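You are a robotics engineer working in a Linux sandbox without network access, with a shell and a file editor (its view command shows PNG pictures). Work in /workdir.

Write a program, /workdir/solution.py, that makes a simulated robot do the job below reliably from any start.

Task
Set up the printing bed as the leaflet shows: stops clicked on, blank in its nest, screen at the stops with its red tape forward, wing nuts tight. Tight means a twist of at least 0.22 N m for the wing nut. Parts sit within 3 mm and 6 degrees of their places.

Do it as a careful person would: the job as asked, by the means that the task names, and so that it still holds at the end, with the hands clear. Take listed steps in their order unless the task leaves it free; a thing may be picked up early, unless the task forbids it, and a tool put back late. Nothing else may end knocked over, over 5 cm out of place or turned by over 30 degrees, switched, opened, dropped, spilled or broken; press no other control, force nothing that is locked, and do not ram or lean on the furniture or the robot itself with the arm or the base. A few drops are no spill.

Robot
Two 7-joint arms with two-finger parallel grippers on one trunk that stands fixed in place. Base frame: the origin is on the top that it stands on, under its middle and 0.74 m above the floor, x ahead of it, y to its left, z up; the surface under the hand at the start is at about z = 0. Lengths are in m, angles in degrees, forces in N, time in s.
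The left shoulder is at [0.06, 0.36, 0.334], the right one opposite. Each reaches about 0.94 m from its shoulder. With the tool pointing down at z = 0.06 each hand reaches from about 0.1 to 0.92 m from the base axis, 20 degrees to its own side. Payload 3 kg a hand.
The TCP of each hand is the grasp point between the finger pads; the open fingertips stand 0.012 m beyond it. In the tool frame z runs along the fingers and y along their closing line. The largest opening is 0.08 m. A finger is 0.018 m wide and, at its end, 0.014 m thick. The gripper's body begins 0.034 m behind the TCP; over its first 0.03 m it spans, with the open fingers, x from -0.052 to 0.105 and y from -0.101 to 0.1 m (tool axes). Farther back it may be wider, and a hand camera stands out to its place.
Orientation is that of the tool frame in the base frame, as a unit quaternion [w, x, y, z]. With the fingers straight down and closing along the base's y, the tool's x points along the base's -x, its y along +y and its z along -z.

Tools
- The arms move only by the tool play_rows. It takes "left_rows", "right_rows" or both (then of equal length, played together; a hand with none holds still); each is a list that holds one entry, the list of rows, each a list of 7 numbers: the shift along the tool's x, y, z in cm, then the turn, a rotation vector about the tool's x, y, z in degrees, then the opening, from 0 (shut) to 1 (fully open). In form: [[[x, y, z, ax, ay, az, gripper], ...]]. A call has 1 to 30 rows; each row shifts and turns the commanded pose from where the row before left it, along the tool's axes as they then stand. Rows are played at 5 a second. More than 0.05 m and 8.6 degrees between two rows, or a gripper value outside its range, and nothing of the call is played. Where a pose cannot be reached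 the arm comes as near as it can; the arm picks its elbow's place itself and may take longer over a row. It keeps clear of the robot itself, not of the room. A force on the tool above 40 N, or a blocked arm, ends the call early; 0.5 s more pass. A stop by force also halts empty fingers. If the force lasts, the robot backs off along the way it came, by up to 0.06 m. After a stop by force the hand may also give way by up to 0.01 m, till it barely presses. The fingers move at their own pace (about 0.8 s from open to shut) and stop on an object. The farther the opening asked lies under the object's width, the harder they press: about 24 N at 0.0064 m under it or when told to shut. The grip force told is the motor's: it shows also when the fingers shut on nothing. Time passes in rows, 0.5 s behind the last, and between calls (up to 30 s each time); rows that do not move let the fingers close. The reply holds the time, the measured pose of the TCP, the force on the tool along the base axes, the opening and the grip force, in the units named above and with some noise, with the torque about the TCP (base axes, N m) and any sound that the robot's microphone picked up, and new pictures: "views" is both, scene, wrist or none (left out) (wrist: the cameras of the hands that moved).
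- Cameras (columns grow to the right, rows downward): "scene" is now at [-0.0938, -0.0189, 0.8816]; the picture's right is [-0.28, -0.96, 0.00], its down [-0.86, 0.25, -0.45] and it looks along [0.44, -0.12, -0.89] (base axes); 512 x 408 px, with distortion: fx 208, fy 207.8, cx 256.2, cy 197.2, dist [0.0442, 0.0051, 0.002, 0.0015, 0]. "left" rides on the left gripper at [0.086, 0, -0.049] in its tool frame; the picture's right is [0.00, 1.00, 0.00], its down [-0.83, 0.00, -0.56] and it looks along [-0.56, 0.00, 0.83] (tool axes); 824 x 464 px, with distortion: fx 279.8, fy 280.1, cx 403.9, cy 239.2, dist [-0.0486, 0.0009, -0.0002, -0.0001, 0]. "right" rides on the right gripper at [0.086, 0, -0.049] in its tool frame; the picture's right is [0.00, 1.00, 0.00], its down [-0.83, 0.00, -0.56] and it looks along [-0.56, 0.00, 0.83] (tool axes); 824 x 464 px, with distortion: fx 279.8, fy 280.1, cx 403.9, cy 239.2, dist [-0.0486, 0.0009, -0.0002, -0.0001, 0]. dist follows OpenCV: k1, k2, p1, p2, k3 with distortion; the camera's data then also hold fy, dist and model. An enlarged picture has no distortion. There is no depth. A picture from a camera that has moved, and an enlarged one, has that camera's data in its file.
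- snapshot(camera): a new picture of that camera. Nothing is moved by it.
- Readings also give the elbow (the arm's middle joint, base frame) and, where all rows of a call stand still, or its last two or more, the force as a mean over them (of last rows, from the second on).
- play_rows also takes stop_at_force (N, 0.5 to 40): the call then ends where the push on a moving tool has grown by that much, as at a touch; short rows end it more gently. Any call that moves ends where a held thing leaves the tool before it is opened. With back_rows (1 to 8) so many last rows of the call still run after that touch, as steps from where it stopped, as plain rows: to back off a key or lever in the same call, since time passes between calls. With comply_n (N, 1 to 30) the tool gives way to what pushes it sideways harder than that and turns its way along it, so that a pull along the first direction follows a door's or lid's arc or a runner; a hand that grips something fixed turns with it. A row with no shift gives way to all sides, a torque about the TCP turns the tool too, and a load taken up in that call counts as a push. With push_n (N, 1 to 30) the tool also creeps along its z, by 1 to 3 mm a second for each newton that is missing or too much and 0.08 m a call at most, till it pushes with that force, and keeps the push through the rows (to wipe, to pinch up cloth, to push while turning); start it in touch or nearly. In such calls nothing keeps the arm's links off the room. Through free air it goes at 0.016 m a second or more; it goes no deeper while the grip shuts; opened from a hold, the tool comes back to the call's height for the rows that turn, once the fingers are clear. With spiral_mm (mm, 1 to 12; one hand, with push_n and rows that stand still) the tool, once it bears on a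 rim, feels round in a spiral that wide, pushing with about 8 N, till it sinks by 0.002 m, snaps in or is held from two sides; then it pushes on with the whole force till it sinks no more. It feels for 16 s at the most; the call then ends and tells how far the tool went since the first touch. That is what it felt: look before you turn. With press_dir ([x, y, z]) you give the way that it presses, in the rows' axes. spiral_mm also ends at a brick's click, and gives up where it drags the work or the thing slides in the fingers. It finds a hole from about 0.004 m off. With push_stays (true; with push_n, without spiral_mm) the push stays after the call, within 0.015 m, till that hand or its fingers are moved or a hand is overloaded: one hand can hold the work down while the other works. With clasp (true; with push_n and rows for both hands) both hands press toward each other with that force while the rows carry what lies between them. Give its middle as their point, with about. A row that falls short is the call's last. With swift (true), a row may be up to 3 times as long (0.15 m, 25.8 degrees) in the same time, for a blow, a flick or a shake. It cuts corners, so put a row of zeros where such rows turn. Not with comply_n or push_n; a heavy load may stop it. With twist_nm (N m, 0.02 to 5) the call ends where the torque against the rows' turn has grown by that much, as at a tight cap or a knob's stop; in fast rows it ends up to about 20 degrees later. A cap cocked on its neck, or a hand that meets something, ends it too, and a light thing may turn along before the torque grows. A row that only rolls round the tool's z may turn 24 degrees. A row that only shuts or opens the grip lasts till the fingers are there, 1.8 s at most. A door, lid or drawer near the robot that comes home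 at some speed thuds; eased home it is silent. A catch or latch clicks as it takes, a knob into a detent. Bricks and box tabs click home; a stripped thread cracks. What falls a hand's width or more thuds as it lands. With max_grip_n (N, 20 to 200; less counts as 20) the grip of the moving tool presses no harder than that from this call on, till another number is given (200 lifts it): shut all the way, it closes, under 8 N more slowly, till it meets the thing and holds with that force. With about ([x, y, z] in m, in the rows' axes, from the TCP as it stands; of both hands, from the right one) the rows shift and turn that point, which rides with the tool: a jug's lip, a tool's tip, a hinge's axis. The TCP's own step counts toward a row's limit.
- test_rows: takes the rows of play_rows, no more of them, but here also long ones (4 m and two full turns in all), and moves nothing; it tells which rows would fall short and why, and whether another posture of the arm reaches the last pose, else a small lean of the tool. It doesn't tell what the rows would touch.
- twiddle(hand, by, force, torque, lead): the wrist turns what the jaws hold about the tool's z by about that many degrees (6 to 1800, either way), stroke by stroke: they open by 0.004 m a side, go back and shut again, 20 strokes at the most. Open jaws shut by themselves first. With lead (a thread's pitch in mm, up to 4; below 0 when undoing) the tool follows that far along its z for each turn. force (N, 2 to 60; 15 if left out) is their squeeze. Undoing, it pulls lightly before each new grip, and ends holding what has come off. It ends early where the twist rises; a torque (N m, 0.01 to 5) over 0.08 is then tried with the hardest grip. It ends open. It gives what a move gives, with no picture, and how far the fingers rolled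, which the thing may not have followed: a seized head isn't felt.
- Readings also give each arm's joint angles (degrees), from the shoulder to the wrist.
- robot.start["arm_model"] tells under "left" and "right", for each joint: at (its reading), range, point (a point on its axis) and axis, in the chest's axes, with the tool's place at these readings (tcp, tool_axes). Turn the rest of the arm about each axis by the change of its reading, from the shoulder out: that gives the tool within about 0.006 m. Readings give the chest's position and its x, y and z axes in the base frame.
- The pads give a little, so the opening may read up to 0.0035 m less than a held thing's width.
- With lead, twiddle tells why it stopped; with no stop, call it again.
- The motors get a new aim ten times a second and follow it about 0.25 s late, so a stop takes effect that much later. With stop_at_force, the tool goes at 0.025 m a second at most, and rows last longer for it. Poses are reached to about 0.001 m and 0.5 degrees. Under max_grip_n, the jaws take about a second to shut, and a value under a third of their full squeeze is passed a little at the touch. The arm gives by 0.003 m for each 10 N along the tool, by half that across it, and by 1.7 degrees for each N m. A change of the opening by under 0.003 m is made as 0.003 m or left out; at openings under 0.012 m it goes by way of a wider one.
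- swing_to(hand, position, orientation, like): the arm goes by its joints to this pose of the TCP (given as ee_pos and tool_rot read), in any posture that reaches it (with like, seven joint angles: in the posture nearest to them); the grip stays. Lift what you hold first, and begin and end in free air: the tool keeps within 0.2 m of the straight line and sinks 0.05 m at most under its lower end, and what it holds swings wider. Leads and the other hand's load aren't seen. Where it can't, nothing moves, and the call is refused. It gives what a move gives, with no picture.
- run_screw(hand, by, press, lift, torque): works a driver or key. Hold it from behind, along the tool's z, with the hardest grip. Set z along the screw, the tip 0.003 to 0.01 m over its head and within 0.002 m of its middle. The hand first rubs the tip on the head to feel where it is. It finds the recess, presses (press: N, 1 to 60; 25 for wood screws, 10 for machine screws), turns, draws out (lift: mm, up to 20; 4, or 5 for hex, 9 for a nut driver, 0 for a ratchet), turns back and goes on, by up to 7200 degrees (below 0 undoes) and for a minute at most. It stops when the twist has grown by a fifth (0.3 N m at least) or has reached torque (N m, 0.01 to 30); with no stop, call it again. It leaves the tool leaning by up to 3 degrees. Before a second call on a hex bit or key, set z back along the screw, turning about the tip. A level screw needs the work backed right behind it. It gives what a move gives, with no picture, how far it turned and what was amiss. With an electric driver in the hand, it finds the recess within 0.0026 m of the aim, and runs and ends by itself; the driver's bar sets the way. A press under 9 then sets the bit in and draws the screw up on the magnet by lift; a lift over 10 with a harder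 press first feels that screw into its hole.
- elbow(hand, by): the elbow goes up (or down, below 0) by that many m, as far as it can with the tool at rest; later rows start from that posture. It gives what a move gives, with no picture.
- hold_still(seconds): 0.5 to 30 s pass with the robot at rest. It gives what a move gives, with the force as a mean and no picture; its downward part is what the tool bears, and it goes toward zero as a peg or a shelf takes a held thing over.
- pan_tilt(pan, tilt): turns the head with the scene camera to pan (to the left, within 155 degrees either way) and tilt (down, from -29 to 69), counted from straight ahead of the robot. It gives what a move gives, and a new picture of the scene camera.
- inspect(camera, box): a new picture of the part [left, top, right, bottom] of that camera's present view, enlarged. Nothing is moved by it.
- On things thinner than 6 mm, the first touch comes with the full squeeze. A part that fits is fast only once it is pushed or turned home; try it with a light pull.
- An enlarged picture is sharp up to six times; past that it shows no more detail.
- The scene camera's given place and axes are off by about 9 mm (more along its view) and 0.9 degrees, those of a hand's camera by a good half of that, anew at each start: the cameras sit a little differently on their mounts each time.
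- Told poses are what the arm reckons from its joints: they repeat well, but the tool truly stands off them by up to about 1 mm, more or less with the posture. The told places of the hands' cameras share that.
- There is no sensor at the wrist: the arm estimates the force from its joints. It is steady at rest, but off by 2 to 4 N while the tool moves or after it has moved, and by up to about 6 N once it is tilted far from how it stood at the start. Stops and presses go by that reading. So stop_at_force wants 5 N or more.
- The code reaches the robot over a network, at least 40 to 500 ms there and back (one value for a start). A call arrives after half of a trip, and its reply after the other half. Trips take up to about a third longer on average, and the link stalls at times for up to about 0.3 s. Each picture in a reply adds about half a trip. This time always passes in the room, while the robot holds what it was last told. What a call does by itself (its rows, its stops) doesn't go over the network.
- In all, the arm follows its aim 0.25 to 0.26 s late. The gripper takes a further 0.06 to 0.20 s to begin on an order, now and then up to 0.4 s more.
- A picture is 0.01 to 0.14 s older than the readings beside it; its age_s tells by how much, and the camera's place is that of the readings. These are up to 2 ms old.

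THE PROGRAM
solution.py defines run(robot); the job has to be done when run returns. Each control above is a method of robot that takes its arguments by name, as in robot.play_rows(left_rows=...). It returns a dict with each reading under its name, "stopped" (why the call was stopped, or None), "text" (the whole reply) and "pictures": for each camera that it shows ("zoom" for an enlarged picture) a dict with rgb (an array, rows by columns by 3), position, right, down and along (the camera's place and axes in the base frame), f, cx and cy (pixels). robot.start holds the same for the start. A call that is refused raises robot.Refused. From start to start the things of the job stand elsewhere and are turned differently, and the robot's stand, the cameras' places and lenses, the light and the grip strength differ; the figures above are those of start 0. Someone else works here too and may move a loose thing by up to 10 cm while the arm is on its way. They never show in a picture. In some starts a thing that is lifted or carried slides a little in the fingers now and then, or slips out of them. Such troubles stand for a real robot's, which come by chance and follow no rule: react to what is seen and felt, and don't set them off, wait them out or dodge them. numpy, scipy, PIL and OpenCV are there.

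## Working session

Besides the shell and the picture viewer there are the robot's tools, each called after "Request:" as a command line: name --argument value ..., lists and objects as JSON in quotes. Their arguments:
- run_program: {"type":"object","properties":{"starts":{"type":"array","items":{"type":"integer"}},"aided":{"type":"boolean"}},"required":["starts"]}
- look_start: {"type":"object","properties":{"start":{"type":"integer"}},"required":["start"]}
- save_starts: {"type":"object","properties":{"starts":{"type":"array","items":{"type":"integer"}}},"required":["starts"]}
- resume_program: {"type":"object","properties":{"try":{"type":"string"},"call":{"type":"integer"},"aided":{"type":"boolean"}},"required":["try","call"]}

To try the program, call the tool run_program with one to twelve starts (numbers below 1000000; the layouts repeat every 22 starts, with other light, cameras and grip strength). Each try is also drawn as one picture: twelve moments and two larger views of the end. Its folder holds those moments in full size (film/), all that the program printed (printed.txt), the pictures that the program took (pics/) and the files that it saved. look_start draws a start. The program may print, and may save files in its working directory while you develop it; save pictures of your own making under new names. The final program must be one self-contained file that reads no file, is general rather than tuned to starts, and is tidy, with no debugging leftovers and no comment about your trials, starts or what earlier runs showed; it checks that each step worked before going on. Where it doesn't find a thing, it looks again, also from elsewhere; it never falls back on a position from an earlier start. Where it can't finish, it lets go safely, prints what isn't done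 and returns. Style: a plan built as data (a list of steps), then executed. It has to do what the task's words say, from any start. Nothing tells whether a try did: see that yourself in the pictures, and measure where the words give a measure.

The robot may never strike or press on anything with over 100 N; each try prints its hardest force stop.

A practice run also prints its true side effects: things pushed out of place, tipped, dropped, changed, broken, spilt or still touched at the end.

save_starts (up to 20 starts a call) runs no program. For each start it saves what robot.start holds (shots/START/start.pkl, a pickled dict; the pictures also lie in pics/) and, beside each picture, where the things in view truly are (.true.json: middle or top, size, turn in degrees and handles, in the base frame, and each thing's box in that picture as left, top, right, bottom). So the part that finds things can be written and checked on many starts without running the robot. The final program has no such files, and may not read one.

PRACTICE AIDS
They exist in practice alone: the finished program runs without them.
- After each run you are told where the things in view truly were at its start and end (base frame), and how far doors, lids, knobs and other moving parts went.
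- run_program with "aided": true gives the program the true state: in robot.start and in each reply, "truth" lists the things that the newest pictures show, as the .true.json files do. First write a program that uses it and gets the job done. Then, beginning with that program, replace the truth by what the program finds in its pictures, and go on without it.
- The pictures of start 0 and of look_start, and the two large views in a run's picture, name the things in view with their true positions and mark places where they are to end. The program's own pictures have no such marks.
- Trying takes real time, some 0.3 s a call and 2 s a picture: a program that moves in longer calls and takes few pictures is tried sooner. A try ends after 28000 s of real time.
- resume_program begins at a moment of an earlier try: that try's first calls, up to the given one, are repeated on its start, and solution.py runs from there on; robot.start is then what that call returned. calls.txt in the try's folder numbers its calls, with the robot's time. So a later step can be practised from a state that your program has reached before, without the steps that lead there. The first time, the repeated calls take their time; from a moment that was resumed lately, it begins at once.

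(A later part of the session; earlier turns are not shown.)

```bash
cd /workdir; cat src/30_view.py src/35_fit.py src/36_find.py
```

```text
# ---------------------------------------------------------------- pictures and edge fitting

def told_pose(picture):
    u, _, v = np.linalg.svd(np.c_[picture["right"], picture["down"], picture["along"]])
    pose = shift(*picture["position"])
    pose[:3, :3] = u @ v
    return pose


class View:
    """A picture with its camera. `fix` is the camera's true seat in its told frame."""

    def __init__(self, picture, fix=np.eye(4), blockers=()):
        self.rgb = cv2.GaussianBlur(np.asarray(picture["rgb"], np.float32), (0, 0), 0.8)
        self.size = np.array(self.rgb.shape[1::-1])
        self.told, self.fix = told_pose(picture), fix
        self.focal = np.array([picture["f"], picture.get("fy", picture["f"])])
        self.centre = np.array([picture["cx"], picture["cy"]]) - 0.5
        self.bend = np.asarray(picture.get("dist", np.zeros(5)), float)
        self.blockers = list(blockers)

    @property
    def pose(self):
        return self.told @ self.fix

    def pixels(self, local):
        """Pixels of points in the camera's frame; far off for what it cannot see."""
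        depth = np.maximum(local[..., 2], 1e-6)
        x, y = local[..., 0] / depth, local[..., 1] / depth
        r2 = np.minimum(x * x + y * y, 5.0)
        k1, k2, p1, p2, k3 = self.bend
        gain = 1 + r2 * (k1 + r2 * (k2 + r2 * k3))
        bent = np.stack([x * gain + 2 * p1 * x * y + p2 * (r2 + 2 * x * x),
                         y * gain + 2 * p2 * x * y + p1 * (r2 + 2 * y * y)], -1)
        return np.where(r2[..., None] < 5.0, bent * self.focal + self.centre, -1e4)

    def project(self, points):
        return self.pixels(moved(inverse(self.pose), points))

    def inside(self, pixels, margin=2):
        return ((pixels >= margin) & (pixels <= self.size - 1 - margin)).all(-1)

    def blocked(self, points, bodies):
        hidden = np.zeros(len(points), bool)
        for shape, pose in bodies:
            back = inverse(pose)
            hidden |= shape.hides(moved(back, points), moved(back, self.pose[:3, 3]))
        return hidden

    def colours(self, pixels):
        grid = pixels.reshape(len(pixels), -1, 2).astype(np.float32)
        taken = cv2.remap(self.rgb, grid, None, cv2.INTER_LINEAR, borderMode=cv2.BORDER_REPLICATE)
        return taken.reshape(*pixels.shape[:-1], 3)

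    def scale(self, point):
        """Pixels per metre at this point."""
        return self.focal[0] / max(moved(inverse(self.pose), point)[2], 0.03)


class Edges:
    """Where a shape's edges should show in a view, and where they do show."""

    STEP = 0.5

    def __init__(self, view, shape, pose, reach, others=()):
        self.view = view
        scale = view.scale(pose[:3, 3])
        self.grain = max(1.0, scale * 0.2 * MM)
        reach = float(np.clip(reach * scale, 2.0, 40.0))
        points, along = shape.outline(moved(inverse(pose), view.pose[:3, 3]), 4 / scale)
        pixels = view.project(moved(pose, points))
        keep = view.inside(pixels, reach + 2)
        keep[keep] = ~view.blocked(moved(pose, points[keep]), view.blockers)
        self.possible = keep.sum()
        keep[keep] = ~view.blocked(moved(pose, points[keep]), others)
        self.points, pixels = points[keep], pixels[keep]
        tangent = view.project(moved(pose, self.points + along[keep] * 1e-4)) - pixels
        tangent /= np.linalg.norm(tangent, axis=1, keepdims=True) + 1e-12
        self.normal = tangent[:, ::-1] * [1, -1]
        self.found, self.strength, self.off = pixels, np.zeros(len(pixels)), np.zeros(len(pixels))
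        if len(pixels):
            self.search(pixels, tangent, reach)

    def search(self, pixels, tangent, reach):
        span = np.arange(-reach - 1.5, reach + 1.51, self.STEP)
        line = pixels[:, None] + span[:, None] * self.normal[:, None]
        profile = sum(self.view.colours(line + k * tangent[:, None]) for k in (-1.5, 0, 1.5)) / 3
        slope = np.linalg.norm(profile[:, 4:] - profile[:, :-4], axis=2)
        level = profile.mean((1, 2))[:, None] + 30
        slope, span = slope / level, span[2:-2]
        peak = (slope[:, 1:-1] >= slope[:, :-2]) & (slope[:, 1:-1] >= slope[:, 2:])
        merit = peak * np.sqrt(slope[:, 1:-1]) * np.exp(-0.5 * (span[1:-1] / (0.7 * reach)) ** 2)
        best, row = merit.argmax(1) + 1, np.arange(len(pixels))
        before, top, after = slope[row, best - 1], slope[row, best], slope[row, best + 1]
        fine = np.clip(0.5 * (before - after) / (before - 2 * top + after - 1e-9), -0.5, 0.5)
        self.off = span[best] + fine * self.STEP
        self.found = pixels + self.off[:, None] * self.normal
        self.strength = np.clip((top - 0.04) / 0.16, 0, 1) * (merit.max(1) > 0)

    def misses(self, pose, fix=None):
        camera = self.view.pose if fix is None else self.view.told @ fix
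        pixels = self.view.pixels(moved(inverse(camera) @ pose, self.points))
        return ((pixels - self.found) * self.normal).sum(1)


def robust_step(misses, strength, start, spread, width):
    """Least squares that ignores outliers and keeps each unknown within about its spread."""
    free = np.flatnonzero(spread > 0)
    values = start.copy()
    base = misses(values)
    probes = np.eye(len(values))[free] * 1e-5
    slopes = np.stack([(misses(values + p) - base) / 1e-5 for p in probes], 1)
    step = np.zeros(len(free))
    for loosen in (3, 2, 1, 1, 1):
        weight = strength / (1 + ((base + slopes @ step) / (width * loosen)) ** 2) ** 2 / 4
        normal = slopes.T @ (slopes * weight[:, None]) + np.diag(spread[free] ** -2.0)
        step = -np.linalg.solve(normal, slopes.T @ (weight * base) + start[free] / spread[free] ** 2)
    values[free] += step
    return values


ON_BENCH = np.array([0.02, 0.02, 0, 0, 0, 0.5])


class Fit:
    """A shape's pose, drawn to the edges in some views. It may move about `frame` by `spread`.

    `quality` tells how well its edges show, and `bared` the share of them that the others leave in sight.
    """

    def __init__(self, views, shape, pose, spread=ON_BENCH, reaches=(5, 3, 1.5, 0.8), frame=None, others=()):
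        frame = shift(*pose[:3, 3]) if frame is None else frame
        within, values = inverse(frame) @ pose, np.zeros(6)
        self.pose, self.quality, self.bared = pose, 0.0, 0.0
        for reach in reaches:
            edges = [Edges(view, shape, self.pose, reach * MM, others) for view in views]
            strength = np.concatenate([e.strength for e in edges])
            if len(strength) < 8:
                return

            def misses(step):
                return np.concatenate([e.misses(frame @ nudge(step) @ within) / e.grain for e in edges])

            values = robust_step(misses, strength, values, spread, max(0.8, 0.6 * reach))
            self.pose = frame @ nudge(values) @ within
        self.bared = len(strength) / sum(e.possible for e in edges)
        self.quality = float(np.mean(strength * np.exp(-0.5 * (misses(values) / 0.8) ** 2)))


def calibrate(views, bed, doubt):
    """The bed's pose and the camera's true seat that together explain views from several sides, and how well."""
    spread = np.r_[doubt, doubt, 0.0003, 0.002, 0.002, 5 * doubt, [0.005] * 3, [0.012] * 3]

    def descend(values):
        for reach in (8, 6, 4, 2.5, 1.5, 1, 1):
            for view in views:
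                view.fix = nudge(values[6:])
            edges = [Edges(view, BED, bed @ nudge(values[:6]), reach * MM) for view in views]

            def misses(step):
                return np.concatenate([e.misses(bed @ nudge(step[:6]), nudge(step[6:])) for e in edges])

            strength = np.concatenate([e.strength for e in edges])
            values = robust_step(misses, strength, values, spread, max(0.7, 0.6 * reach))
        return float(np.mean(strength * np.exp(-0.5 * (misses(values) / 0.8) ** 2))), values

    best = descend(np.zeros(12))
    for values in np.random.default_rng(0).normal(0, 1, (16, 12)) * np.minimum(spread, 0.03) * 0.5:
        if best[0] < 0.66:
            best = max(best, descend(values + best[1]), key=operator.itemgetter(0))
    quality, values = max(best, descend(best[1]), key=operator.itemgetter(0))
    return bed @ nudge(values[:6]), nudge(values[6:]), quality


# ---------------------------------------------------------------- finding things by their colour

CELL = 2 * MM
QUALITY = operator.attrgetter("quality")
SURE, CERTAIN = 0.4, 0.55


def ramp(values, low, high):
    return np.clip((values - low) / (high - low), 0, 1)


def tones(rgb):
    """Warmth, greenness and lightness, as logarithms."""
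    red, green, blue = np.moveaxis(np.log(rgb + 8), -1, 0)
    return np.stack([(red - blue) / 2, green - (red + blue) / 2, green], -1)


def bench_tone(view):
    pixels = tones(view.rgb[::4, ::4]).reshape(-1, 3)
    warmth = np.percentile(pixels[:, 0], 80)
    return np.median(pixels[np.abs(pixels[:, 0] - warmth) < 0.09], 0)


def evidence(colour, tone):
    """How well tones, taken against the bench's, suit a colour."""
    warm, green, light = np.moveaxis(tone, -1, 0)
    grey = ramp(warm, -0.1, -0.2) * ramp(warm, -0.54, -0.44)
    return {
        "plate": lambda: grey * ramp(green, 0.015, 0.045) * ramp(light, -0.6, -0.3),
        "blue": lambda: ramp(warm, -0.42, -0.54),
        "white": lambda: grey * ramp(light, 0.25, 0.5) * ramp(green, 0.07, 0.04),
        "black": lambda: grey * ramp(light, 0.1, -0.15) * ramp(green, 0.06, 0.03),
        "orange": lambda: ramp(warm, 0.05, 0.13) * ramp(green, -0.25, -0.15),
        "metal": lambda: ramp(warm, -0.06, -0.16) * ramp(warm, -0.5, -0.42) * ramp(np.abs(green), 0.06, 0.035),
        "bench": lambda: ramp(np.abs(warm), 0.11, 0.07) * ramp(np.abs(green), 0.07, 0.045),
    }[colour]()


def ground(area, cell, z):
    """A level grid of points (x by y by 3) over the area x0, x1, y0, y1."""
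    x, y = np.meshgrid(np.arange(*area[:2], cell), np.arange(*area[2:], cell), indexing="ij")
    return np.stack([x, y, np.full_like(x, z)], -1)


def covered(view, bodies, margin):
    """The part of the picture that these bodies take up."""
    mask = np.zeros(view.rgb.shape[:2], np.uint8)
    for shape, pose in bodies:
        for solid in shape.solids:
            pixels = view.project(moved(pose, solid.corners))
            pixels = pixels[(np.abs(pixels) < 5000).all(1)]
            if len(pixels) > 2:
                cv2.fillConvexPoly(mask, cv2.convexHull(pixels.round().astype(np.int32)), 1)
    return cv2.dilate(mask, np.ones((2 * margin + 1,) * 2, np.uint8))


def from_above(view, points, known):
    """The tones at the points, taken against the bench's, and which points show beside the known bodies."""
    pixels = view.project(points)
    shown = view.inside(pixels)
    column, row = np.where(shown[..., None], pixels, 0).round().astype(int).transpose(2, 0, 1)
    shown &= covered(view, [*view.blockers, *known], 4)[row, column] == 0
    return tones(view.colours(pixels)) - bench_tone(view), shown


def stencil(kind, yaw):
    """Weights over the kind's patch of colour and over a band round it."""
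    length, width = np.array(kind.patch[:2]) * MM
    reach = np.ceil((np.hypot(length, width) + 20 * MM) / CELL) * CELL
    points = moved(turn(Z, -yaw), ground((-reach, reach + CELL / 2) * 2, CELL, 0))
    x, y = points[..., 0], points[..., 1]
    beyond = np.hypot(x, y) - length if length == width else np.maximum(np.abs(x) - length, np.abs(y) - width)
    inner, outer = beyond < 0, (beyond > 9 * MM) & (beyond < 18 * MM)
    if kind is BEDS:
        rail = (np.abs(x) < 105 * MM) & (np.abs(y - 76 * MM) < 18 * MM)
        inner, outer = inner & ~rail & ((np.abs(x) > 105 * MM) | (y < 40 * MM)), outer | rail
    return np.float32(inner / inner.sum()), np.float32(outer / outer.sum())


def sightings(view, kind, area, least, known=()):
    """Places in the area, best first, where the view shows a patch like this kind's: score, point, yaw."""
    points = ground(area, CELL, kind.patch[2] * MM)
    tone, shown = from_above(view, points, known)
    shade = np.float32(evidence(kind.colour, tone) * shown)
    stray = np.float32(shade + 0.35 * (1 - ramp(tone[..., 0], -0.15, -0.08) * shown))
    step = 360 if kind.patch[0] == kind.patch[1] else 7.5 if kind.patch[0] > 50 else 15
    yaws = np.arange(0, kind.lies[0].period or 360, step)
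    scores = np.array([cv2.filter2D(shade, -1, inner) - cv2.filter2D(stray, -1, outer)
                       for inner, outer in (stencil(kind, yaw) for yaw in yaws)])
    best, found = ndimage.gaussian_filter(scores.max(0), 0.7), []
    while best.max() > least and len(found) < 8:
        place = np.unravel_index(best.argmax(), best.shape)
        found.append((best[place], points[place], yaws[scores[:, place[0], place[1]].argmax()]))
        best[np.linalg.norm(points - points[place], axis=2) < (min(kind.patch[:2]) + 12) * MM] = -1
    return found


def settle(views, thing, reaches, others=(), give=0.0):
    """The thing, drawn to its edges while it stays on its support, or seems to within about `give`."""
    spread = np.array([0.02, 0.02, give, 0, 0, 0.5 if thing.lie.period else 0])
    fit = Fit(views, thing.kind.shape, thing.pose, spread, reaches, thing.base, others)
    sunk = (thing.pose - fit.pose)[2, 3]
    quality = fit.quality * min(1, fit.bared / 0.7) * ramp(abs(sunk), 4 * MM, 2 * MM)
    return Thing(thing.kind, thing.lie, raised(fit.pose, sunk) @ inverse(thing.lie.pose), quality)


def as_known(found, known):
    """A thing as it was found; a stop that rests much as it did keeps what was known about its ends."""
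    if known.lie is STOP_ON_HEAD or known.lie is STOP_ON_SIDE:
        for yaw in (0, 180):
            twin = Thing(known.kind, known.lie, found.frame @ turn(Z, yaw), found.quality)
            axis = twin.pose[:3, 2]
            if abs(axis @ found.pose[:3, 2]) > 0.9 and axis @ known.pose[:3, 2] > 0.5:
                return twin
    return found


def leaning(view, thing, tilt, reaches, others):
    """The thing, tilted and drawn to its edges, with its lowest corner kept on the support."""
    shape, middle = thing.kind.shape, shift(*thing.corners.mean(0)) @ turn(Z, yaw_of(thing.frame))
    spread = np.array([0.02, 0.02, 0.005, 0.3, 0.3, 0.5])
    pose = Fit([view], shape, middle @ tilt @ inverse(middle) @ thing.pose, spread, reaches, middle, others).pose
    corners = moved(pose, shape.corners)
    low = corners[corners[:, 2].argmin()]
    sight = low - view.pose[:3, 3]
    pose = shift(*sight * (thing.base[2, 3] - low[2]) / sight[2]) @ pose
    rests = [(lie, pose @ turn(Z, yaw) @ inverse(lie.pose)) for lie in thing.kind.lies for yaw in (0, 180)]
    lie, frame = max(rests, key=lambda rest: rest[1][2, 2])
    return settle([view], Thing(thing.kind, lie, frame), (1.5, 0.8), others)


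def is_beside(thing, others, gap):
    """Whether one of the other bodies stands up within this distance of the thing."""
    points = moved(thing.pose, skin(thing.kind.shape.solids, 8 * MM))
    points[:, 2] = np.maximum(points[:, 2], thing.base[2, 3] + 1.5 * MM)
    room = Room(list(others))
    tops = room.halves[:, 2] - room.backs[:, 2, 3]
    return room.to_boxes(points, tops > thing.base[2, 3] + 1 * MM).min(initial=1.0) < gap


def oriented(views, thing, others=()):
    """Of a thing and its half-turned twin, the one whose mark shows."""
    if thing.kind.mark is None:
        return thing
    twins = [thing, Thing(thing.kind, thing.lie, thing.frame @ turn(Z, 180), thing.quality)]
    return max(twins, key=lambda twin: Fit(views, thing.kind.mark, twin.pose, np.full(6, 1e-4), (0.6,), None, others).quality)


def recognise(view, kind, frames, others=()):
    """The best way in which a thing of this kind, resting at about one of the frames, explains the view."""
    guesses = []
    for frame, lie in itertools.product(frames, kind.lies):
        yaws = range(0, lie.period or 1, 30) if kind.patch[0] == kind.patch[1] else [0]
        guesses += [Thing(kind, lie, frame @ turn(Z, yaw)) for yaw in yaws]
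    size = max(kind.patch[:2]) / 10
    rough, fine = (4 + size, 3 + size / 2, 2.5), (3, 2, 1.2, 0.8)
    guesses = sorted((settle([view], guess, rough, others) for guess in guesses), key=QUALITY)[-4:]
    guesses = [settle([view], guess, fine, others) for guess in guesses]
    best = max(guesses, key=QUALITY)
    if best.quality < CERTAIN and is_beside(best, others, 12 * MM):
        tilts = [turn(axis, degrees) for axis in (X, Y) for degrees in (-28, -12, 12, 28)]
        rivals = (leaning(view, guess, tilt, rough + fine, others) for guess in guesses for tilt in tilts)
        best = max([best, *(rival for rival in rivals
                            if rival.quality > best.quality + 0.08 and is_beside(rival, others, 3 * MM))], key=QUALITY)
    return oriented([view], best, others)


class Land:
    """The bench as the views show it: its walls, and a bound on the height of whatever else stands on it."""

    AREA, CELL = (-0.2, 1.1, -1.2, 1.4), 0.01

    def __init__(self, views, known):
        points = ground(self.AREA, self.CELL, 0)
        bare = seen = np.zeros(points.shape[:2], bool)
        for view in views:
            tone, shown = from_above(view, points, known)
            bare, seen = bare | shown & (evidence("bench", tone) > 0.3), seen | shown
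        square = np.ones((3, 3), bool)
        bare = ndimage.binary_opening(ndimage.binary_closing(bare), square)
        labels, _ = ndimage.label(bare | ~seen & ndimage.binary_fill_holes(seen))
        bare &= labels == np.bincount(labels[bare]).argmax()
        x, y = points[bare].T[:2] / MM
        (right, left), front = np.percentile(y, [0.1, 99.9]), x.max()
        self.walls = Shape([box(-300, 1500, left, left + 500, 0, 1500), box(-300, 1500, right - 500, right, 0, 1500),
                            box(front, front + 500, -1500, 1500, 0, 1500)])
        taken = ndimage.binary_opening(seen & ~bare & (points[..., 0] > 0.25), square)
        broad = ndimage.binary_opening(taken, np.ones((12, 12), bool))
        broad = ndimage.binary_dilation(ndimage.binary_dilation(broad, square, 4, taken), square[:1])
        sloping = np.minimum(2 * self.CELL * np.cumsum(np.maximum.accumulate(broad, 0), 0), 0.28)
        height = np.maximum(0.03 * (taken & ~ndimage.binary_dilation(broad, square)), sloping)
        levels = np.arange(0, 0.46, self.CELL)
        self.field = self.CELL * (ndimage.distance_transform_edt(levels >= height[..., None]) - 0.7)

    def gaps(self, points):
        cells = (points - [*self.AREA[::2], 0]) / self.CELL
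        return ndimage.map_coordinates(self.field, np.moveaxis(cells, -1, 0), order=1, mode="nearest")
```

```bash
cd /workdir; cat src/40_arm.py src/50_plan.py
```

```text
# ---------------------------------------------------------------- the arms

class Trouble(Exception):
    """Something did not go as planned; the step is to be taken up afresh."""


class GiveUp(Exception):
    """The job cannot be finished."""


class Chain:
    """An arm's kinematics, for many postures at once."""

    def __init__(self, model, chest):
        self.zero = np.radians(model["at"])
        self.low, self.high = np.radians(model["range"]).T
        self.points = moved(chest, model["point"])
        self.axes = np.array(model["axis"]) @ chest[:3, :3].T
        self.axes /= np.linalg.norm(self.axes, axis=1, keepdims=True)
        self.tool = shift(*moved(chest, model["tcp"]))
        self.tool[:3, :3] = Rotation.from_matrix(chest[:3, :3] @ np.array(model["tool_axes"]).T).as_matrix()

    def forward(self, joints):
        pose = np.tile(np.eye(4), (len(joints), 1, 1))
        points, axes = [], []
        for k, (point, axis) in enumerate(zip(self.points, self.axes)):
            points.append(pose[:, :3, :3] @ point + pose[:, :3, 3])
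            axes.append(pose[:, :3, :3] @ axis)
            angle, cross = (joints[:, k] - self.zero[k])[:, None, None], np.cross(np.eye(3), axis)
            link = np.tile(np.eye(4), (len(joints), 1, 1))
            link[:, :3, :3] += np.sin(angle) * cross + (1 - np.cos(angle)) * (cross @ cross)
            link[:, :3, 3] = point - link[:, :3, :3] @ point
            pose = pose @ link
        return pose @ self.tool, np.stack(points, 1), np.stack(axes, 1)

    def solve(self, goals, joints, rounds, pull=0.0):
        """Postures near the given ones that reach the goals, and which of them do."""
        margin = np.radians(3)
        for k in range(rounds + 1):
            tool, points, axes = self.forward(joints)
            twist = Rotation.from_matrix(goals[:, :3, :3] @ tool[:, :3, :3].transpose(0, 2, 1)).as_rotvec()
            error = np.c_[goals[:, :3, 3] - tool[:, :3, 3], 0.3 * twist]
            if k == rounds:
                return joints, np.linalg.norm(error, axis=1) < 1.5 * MM
            rates = np.concatenate([np.cross(axes, tool[:, None, :3, 3] - points), 0.3 * axes], 2)
            wish = -joints * [0, 0, 1, 0, 1, 0, 0] * pull * (k < rounds - 5)
            error -= np.einsum("nji,nj->ni", rates, wish)
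            gains = np.linalg.solve(rates.transpose(0, 2, 1) @ rates + 4e-4 * np.eye(6), error[..., None])
            step = wish + (rates @ gains)[..., 0]
            step *= np.minimum(1, 0.5 / (np.abs(step).max(1, keepdims=True) + 1e-9))
            joints = np.clip(joints + step, self.low + margin, self.high - margin)

    def rolled(self, goals, joints):
        """The postures with the last joint alone turned toward the goals."""
        tool, _, axes = self.forward(joints)
        twist = Rotation.from_matrix(goals[:, :3, :3] @ tool[:, :3, :3].transpose(0, 2, 1)).as_rotvec()
        return joints + (twist * axes[:, 6]).sum(1)[:, None] * np.eye(7)[6]

    def seeds(self, goals):
        """Postures to begin from for each goal: elbow up or out to either side, wrist wound either way or flipped."""
        reach = goals[:, :3, 3] - 0.2 * goals[:, :3, 2] - self.points[0]
        heading = np.degrees(np.arctan2(reach[:, 1], reach[:, 0])) * self.axes[0, 2]
        arms = [[-0.7 * swivel, lean, swivel, 135, 0.5 * swivel, 55]
                for swivel, lean in ((0, 0), (-35, 0), (35, 0), (-75, 30), (75, 30), (-75, -50), (75, -50))]
        arms += [[-40 * side, 0, 65 * side, 160, 150 * side, -20] for side in SIDES]
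        kinds = np.array([[*joints, roll] for joints in arms for roll in (-150, -45, 60)])
        return np.radians(kinds + heading[:, None, None] * np.eye(7)[0])

    def strain(self, joints):
        """A cost for joints near their ends, for twisted links and for a tightly folded elbow."""
        room = np.minimum(joints - self.low, self.high - joints)
        twisted = 0.25 * (joints[:, [2, 4]] ** 2).sum(1) + 4 * (np.abs(joints[:, 4]) > np.radians(105))
        folded = 2 * np.exp((np.degrees(joints[:, 3]) - 160) / 5)
        return 3 * np.exp(-room / np.radians(8)).sum(1) + twisted + folded

    def balls(self, joints):
        """Centres and radii of balls that cover the arm: the first seven its pedestal."""
        tool, points, axes = self.forward(joints)
        shoulder, upper, elbow, wrist, flange = (points[:, k] for k in (0, 2, 3, 4, 6))
        fore = axes[:, 4] * np.sign(((wrist - elbow) * axes[:, 4]).sum(1))[:, None]
        along = tool[:, :3, 2]
        balls = [(shoulder - [0, 0, drop], r) for drop, r in ((0.3, 0.08), (0.23, 0.07), (0.15, 0.065), (0.07, 0.07))]
        balls += [(shoulder + axes[:, 1] * side, 0.065) for side in (-0.065, 0, 0.065)]
        balls += [(shoulder + (upper - shoulder) * k, 0.062) for k in (0.35, 0.65, 0.95)]
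        balls += [(elbow + axes[:, 3] * side, 0.065) for side in (-0.05, 0.05)]
        balls += [(wrist - fore * back, 0.068) for back in (0.3, 0.2, 0.1)]
        balls += [(wrist, 0.075), (flange - along * 0.13, 0.055), (flange - along * 0.04, 0.06)]
        return np.stack([b for b, _ in balls], 1), np.array([r for _, r in balls])


class Arm:
    """`pose` is where the tool was last read, `aim` where it was last sent."""

    def __init__(self, robot, name):
        start = robot.start
        self.robot, self.name, self.heard = robot, name, ""
        chest = shift(*start["chest position"])
        chest[:3, :3] = np.array(start["chest axes"]).T
        self.chain = Chain(start["arm_model"][name], chest)
        self.read(start)
        self.aim, self.opening = self.pose, self.width
        self.lens = start["pictures"][name]
        self.mount, self.fix = inverse(self.pose) @ told_pose(self.lens), np.eye(4)
        self.home = tool_at((0.38, self.chain.points[0, 1], 0.6), 0, 20)
        seed = self.chain.seeds(self.home[None])[:, 1]
        self.home_joints = self.chain.solve(self.home[None], seed, 40, pull=0.05)[0][0]

    def read(self, reply):
        w, x, y, z = reply[f"{self.name}_tool_rot"]
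        self.pose = shift(*reply[f"{self.name}_ee_pos"])
        self.pose[:3, :3] = Rotation.from_quat([x, y, z, w]).as_matrix()
        self.joints = np.radians(reply[f"{self.name}_joint angles"])
        self.width = reply[f"{self.name}_gripper_width"]
        self.force, self.twist = np.array(reply[f"{self.name}_wrist_force"]), reply[f"{self.name}_wrist_torque"][2]
        self.heard += "".join(line for line in reply["text"].splitlines() if line.startswith("heard"))
        return reply

    def row(self, step=np.eye(4), opening=None):
        values = step_of(step)
        opening = self.opening if opening is None else opening
        return [*(values[:3] * 100).tolist(), *np.degrees(values[3:]).tolist(), float(np.clip(opening / 0.08, 0, 1))]

    def line(self, start, goal, stride=0.04, degrees=8.0):
        """Rows that lead straight from one pose to another."""
        distance, angle = apart(start, goal)
        count = max(1, int(np.ceil(max(distance / stride, angle / degrees))))
        whole = step_of(inverse(start) @ goal)
        poses = [nudge(whole * k / count) for k in range(count + 1)]
        return [self.row(inverse(a) @ b) for a, b in zip(poses, poses[1:])]

    def roll(self, degrees, lead=0.0):
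        """Rows that turn the tool about its z, and follow a thread with this lead."""
        count = int(abs(degrees) / 22) + 1
        return [self.row(shift(z=lead * degrees / 360 / count) @ turn(Z, degrees / count))] * count

    def follow(self, reply, aim):
        """Takes in the reply to a move toward this aim."""
        self.read(reply)
        self.aim = self.pose if reply["stopped"] else aim
        if "left the tool" in (reply["stopped"] or ""):
            raise Trouble(f"the {self.name} hand has lost its hold")
        return reply

    def play(self, rows, **options):
        for k in range(0, len(rows), 30):
            aim = self.aim
            for row in rows[k:k + 30]:
                aim = aim @ nudge(np.r_[np.array(row[:3]) / 100, np.radians(row[3:6])])
            reply = self.robot.play_rows(**{f"{self.name}_rows": [rows[k:k + 30]]}, views="none", **options)
            if self.follow(reply, aim)["stopped"]:
                break
        return reply

    def move(self, goal, stride=0.04, **options):
        return self.play(self.line(self.aim, goal, stride), **options)

    def creep(self, goal, **options):
        """A short move that allows for how far the tool stands off its aim."""
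        return self.move(goal @ inverse(self.pose) @ self.aim, 0.01, **options)

    def reach(self, goal, stride=0.04):
        """A move that has to arrive."""
        self.move(goal, stride)
        distance, angle = apart(self.pose, goal)
        if distance > 4 * MM or angle > 3:
            self.aim = self.pose
            raise Trouble(f"the {self.name} hand was held up")

    def ease(self, goal):
        """A move in small steps that ends where the tool falls behind; returns whether it got there."""
        way = (goal - self.aim)[:3, 3]
        way /= np.linalg.norm(way) + 1e-9
        for row in self.line(self.aim, goal, 2 * MM):
            if self.play([row])["stopped"] or (self.aim - self.pose)[:3, 3] @ way > 2 * MM:
                return False
        return True

    def skim(self, height):
        """Sinks toward this height, and lifts off again whatever the fingertips have come to bear on."""
        bias = (self.aim - self.pose)[2, 3]
        self.move(raised(self.aim, height - self.pose[2, 3]), 0.6 * MM)
        self.move(raised(self.aim, (self.pose - self.aim)[2, 3] + bias + 0.5 * MM))

    def feel(self):
        """Feels round for the way down under a part that bears on a rim, and pushes the part in lightly."""
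        self.play([self.row()] * 2, push_n=8, spiral_mm=3, press_dir=(-self.aim[2, :3]).tolist())
        self.aim = self.pose

    def let_go(self, opening):
        """Takes any push or pull off the part, then opens the jaws."""
        self.move(raised(self.aim, (self.pose - self.aim)[2, 3]), 2 * MM)
        self.grip(opening)

    def grip(self, opening):
        self.opening = opening
        return self.play([self.row()] * 2)

    def rest(self, seconds=0.5):
        return self.read(self.robot.hold_still(seconds=seconds))

    def reaches(self, poses):
        rows = [self.row(inverse(a) @ b) for a, b in zip([self.aim, *poses], poses)]
        return "short" not in self.robot.test_rows(**{f"{self.name}_rows": [rows]})["text"]

    def swing(self, goal, joints):
        """One swing by the joints; returns whether the robot took it on."""
        x, y, z, w = Rotation.from_matrix(goal[:3, :3]).as_quat().tolist()
        try:
            reply = self.robot.swing_to(hand=self.name, position=goal[:3, 3].tolist(), orientation=[w, x, y, z],
                                        like=np.degrees(joints).tolist())
        except self.robot.Refused:
            return False
        if self.follow(reply, goal)["stopped"]:
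            raise Trouble(f"the {self.name} arm was stopped on its way")
        return True

    def glide(self, start, end, goal=None):
        """Goes from one posture to another, in swings so short that the robot picks no way round of its own."""
        tools = self.chain.forward(np.linspace(start, end, 13))[0]
        goal, points = tools[-1] if goal is None else goal, tools[:, :3, 3]
        stray = np.linalg.norm(points - np.linspace(points[0], points[-1], 13), axis=1).max()
        sink = points[[0, -1], 2].min() - points[:, 2].min()
        if stray < 0.15 and sink < 0.04 and self.swing(goal, end):
            return
        if np.abs(end - start).max() < np.radians(20):
            return self.reach(goal)
        self.glide(start, (start + end) / 2)
        self.glide((start + end) / 2, end, goal)

    def view(self, picture):
        """The picture with the tool's pose at its taking; the fingers hide what is behind them."""
        view = View(picture, self.fix)
        view.tool = view.told @ inverse(self.mount)
        view.blockers = [(Shape(hand_shape(max(self.width - 2 * MM, 0)).solids[:6]), view.tool)]
        return view

    def look(self):
        return self.view(self.robot.snapshot(camera=self.name)["pictures"][self.name])

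    def look_at(self, points):
        """An enlarged picture of these points."""
        lens = View(self.lens)
        pixels = lens.pixels(moved(inverse(self.pose @ self.mount @ self.fix), points))
        low, high = np.clip(pixels.min(0) - 10, 0, lens.size), np.clip(pixels.max(0) + 10, 0, lens.size)
        span = max(*((high - low) / lens.size), 1 / 5) * lens.size
        if span[0] > 0.8 * lens.size[0]:
            return self.look()
        corner = np.clip((low + high - span) / 2, 0, lens.size - span)
        frame = np.r_[corner, corner + span].astype(int).tolist()
        return self.view(self.robot.inspect(camera=self.name, box=frame)["pictures"]["zoom"])


# ---------------------------------------------------------------- choosing postures

MAST = np.array([[-0.005, 0, z] for z in np.arange(0.02, 0.9, 0.06)])
PILLARS = np.array([[0.06, 0.36, 0.101], [0.06, -0.36, 0.101], [-0.005, 0, 0.036]])  # x, y, radius kept clear


class Room:
    """All that the hands and arms have to keep clear of: the bench, boxes round known bodies, and the rest."""

    def __init__(self, bodies, land=None):
        self.land = land
        backs, halves = [inverse(shift(z=-0.5))], [[3, 3, 0.5]]
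        for shape, pose in bodies + ([(land.walls, np.eye(4))] if land else []):
            for solid in shape.solids:
                low, high = solid.corners.min(0), solid.corners.max(0)
                backs.append(inverse(pose @ shift(*(low + high) / 2)))
                halves.append((high - low) / 2)
        self.backs, self.halves = np.array(backs), np.array(halves)

    def gaps(self, points):
        """Each point's distance from the nearest thing."""
        low, high = points.reshape(-1, 3).min(0), points.reshape(-1, 3).max(0)
        near = self.to_boxes((low + high) / 2, slice(None)) < np.linalg.norm(high - low) / 2 + 0.15
        near[0] = True
        gaps = self.to_boxes(points, near).min(-1)
        return np.minimum(gaps, self.land.gaps(points)) if self.land else gaps

    def to_boxes(self, points, chosen):
        backs = self.backs[chosen]
        local = points @ backs[:, :3, :3].reshape(-1, 3).T + backs[:, :3, 3].ravel()
        beyond = np.abs(local.reshape(*points.shape[:-1], -1, 3)) - self.halves[chosen]
        return np.linalg.norm(np.maximum(beyond, 0), axis=-1) + np.minimum(beyond.max(-1), 0)


def skin(solids, spacing):
    """Points on the faces of these solids' bounding boxes."""
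    points = []
    for solid in solids:
        low, high = solid.corners.min(0), solid.corners.max(0)
        grid = np.array(list(itertools.product(*(np.linspace(a, b, int((b - a) / spacing) + 2)
                                                 for a, b in zip(low, high)))))
        points.append(grid[(np.isclose(grid, low) | np.isclose(grid, high)).any(1)])
    return np.vstack(points)


@functools.lru_cache(maxsize=None)
def hand_skin(opening):
    solids = hand_shape(opening).solids
    return skin(solids[:4], 6 * MM), skin(solids[4:], 14 * MM)


def crowding(gaps, least, fade):
    """A cost that grows as the gaps close, and is endless under the least one."""
    return np.where(gaps < least, np.inf, np.exp(-np.maximum(gaps - least, 0) / fade))


def carried(poses, points):
    return points @ poses[:, :3, :3].transpose(0, 2, 1) + poses[:, None, :3, 3]


def hand_cost(room, pose, opening):
    """How near the hand comes to things and the robot; the fingertips may all but touch what they stand over."""
    fingers, body = (moved(pose, points) for points in hand_skin(opening))
    points = np.vstack([pose[:3, 3], fingers, body])
    to_pillars = np.linalg.norm(points[:, None, :2] - PILLARS[:, :2], axis=2) - PILLARS[:, 2]
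    to_pillars[0] -= 25 * MM
    fingers[:, 2] = np.maximum(fingers[:, 2] + 0.5 * MM, fingers[:, 2].min() + 0.8 * MM)
    return float(2 * crowding(room.gaps(fingers).min(), 0.3 * MM, 3 * MM)
                 + 3 * crowding(room.gaps(body).min(), 3 * MM, 8 * MM)
                 + 5 * crowding(to_pillars.min(), -1 * MM, 6 * MM))


def arm_gaps(arm, other, room, joints):
    """How far these postures stay beyond a safe distance from the rest of the robot, the arm itself and the room."""
    centres, radii = arm.chain.balls(joints)
    tool = arm.chain.forward(joints)[0]
    hand = carried(tool, np.array([[0, -75, -65], [0, 0, -65], [0, 75, -65], [90, 0, -68], [0, 0, -5]]) * MM)
    parts, sizes = np.concatenate([centres[:, 7:], hand], 1), np.r_[radii[7:], 0.04, 0.045, 0.04, 0.03, 0.025]
    far_centres, far_radii = other.chain.balls(other.home_joints[None])
    fixed = np.vstack([far_centres[0], MAST, moved(other.home, [0, 0, -0.05])])
    fixed_sizes = np.r_[far_radii[:7], far_radii[7:] + 0.03, np.full(len(MAST), 0.045), 0.14]
    to_robot = np.linalg.norm(parts[:, :, None] - fixed, axis=3) - sizes[:, None] - fixed_sizes
    to_self = np.linalg.norm(parts[:, 8:, None] - centres[:, None, :9], axis=3) - sizes[8:, None] - radii[:9]
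    to_room = room.gaps(centres[:, 7:]) - radii[7:] - np.r_[[0.04] * 6, [0.01] * 5]
    return np.c_[to_robot.min((1, 2)), to_self.min((1, 2)), to_room.min(1)]


def arm_cost(arm, other, room, joints):
    return arm.chain.strain(joints) + 3 * crowding(arm_gaps(arm, other, room, joints), 0, 0.015).sum(1)


def postures(arm, other, room, paths):
    """For each path of poses, the cost of the best way to follow it and the posture to begin in."""
    seeds = arm.chain.seeds(paths[:, -1])
    count = seeds.shape[1]
    goals = np.repeat(paths, count, 0)
    joints, fine = arm.chain.solve(goals[:, -1], seeds.reshape(-1, 7), 25, pull=0.02)
    cost = np.where(fine, 0.0, np.inf)
    for k in reversed(range(paths.shape[1])):
        live = np.flatnonzero(np.isfinite(cost))
        if len(live):
            joints[live], fine = arm.chain.solve(goals[live, k], arm.chain.rolled(goals[live, k], joints[live]), 6)
            here = np.where(fine, arm_cost(arm, other, room, joints[live]), np.inf)
            cost[live] = np.maximum(cost[live], here)
    cost = (cost + 0.05 * np.abs(joints - arm.joints).max(1)).reshape(-1, count)
    return cost.min(1), joints.reshape(-1, count, 7)[np.arange(len(paths)), cost.argmin(1)]


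def route(arm, other, room, end, load):
    """The postures to pass from the present one to the end, so that the arm, the hand and the load stay clear."""
    tips = np.array([[0, y, 12] for y in range(-54, 55, 18)]) * MM
    points = np.vstack([hand_skin(0.08)[1][::5], tips, *load])

    def gaps(joints):
        to_room = room.gaps(carried(arm.chain.forward(joints)[0], points)).min() / 2 - 0.022
        return np.r_[arm_gaps(arm, other, room, joints).min(0), to_room]

    def shortfall(stops):
        return max((least - gaps(np.linspace(a, b, 30))).max() for a, b in zip(stops, stops[1:]))

    ends = np.array([arm.joints, end])
    least, highs = np.minimum(gaps(ends), 0) - 1 * MM, arm.chain.forward(ends)[0]
    highs[:, 2, 3] = np.maximum(highs[:, 2, 3], 0.4)
    (up, over), home = arm.chain.solve(highs, ends, 15)[0], arm.home_joints
    aside = (home + ends.sum(0)) / 3 + np.random.default_rng(0).normal(0, 0.5, (60, 7))
    vias = [[], [up], [over], [home], [up, over], [up, home], [home, over], [up, home, over]]
    vias += [[joints] for joints in np.clip(aside, arm.chain.low + 0.1, arm.chain.high - 0.1)]
    routes = [[arm.joints, *via, end] for via in vias]
    best = next((stops for stops in routes if shortfall(stops) <= 0), None) or min(routes, key=shortfall)
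    if shortfall(best) > 0.012:
        raise Trouble(f"the {arm.name} arm finds no clear way")
    return best
```

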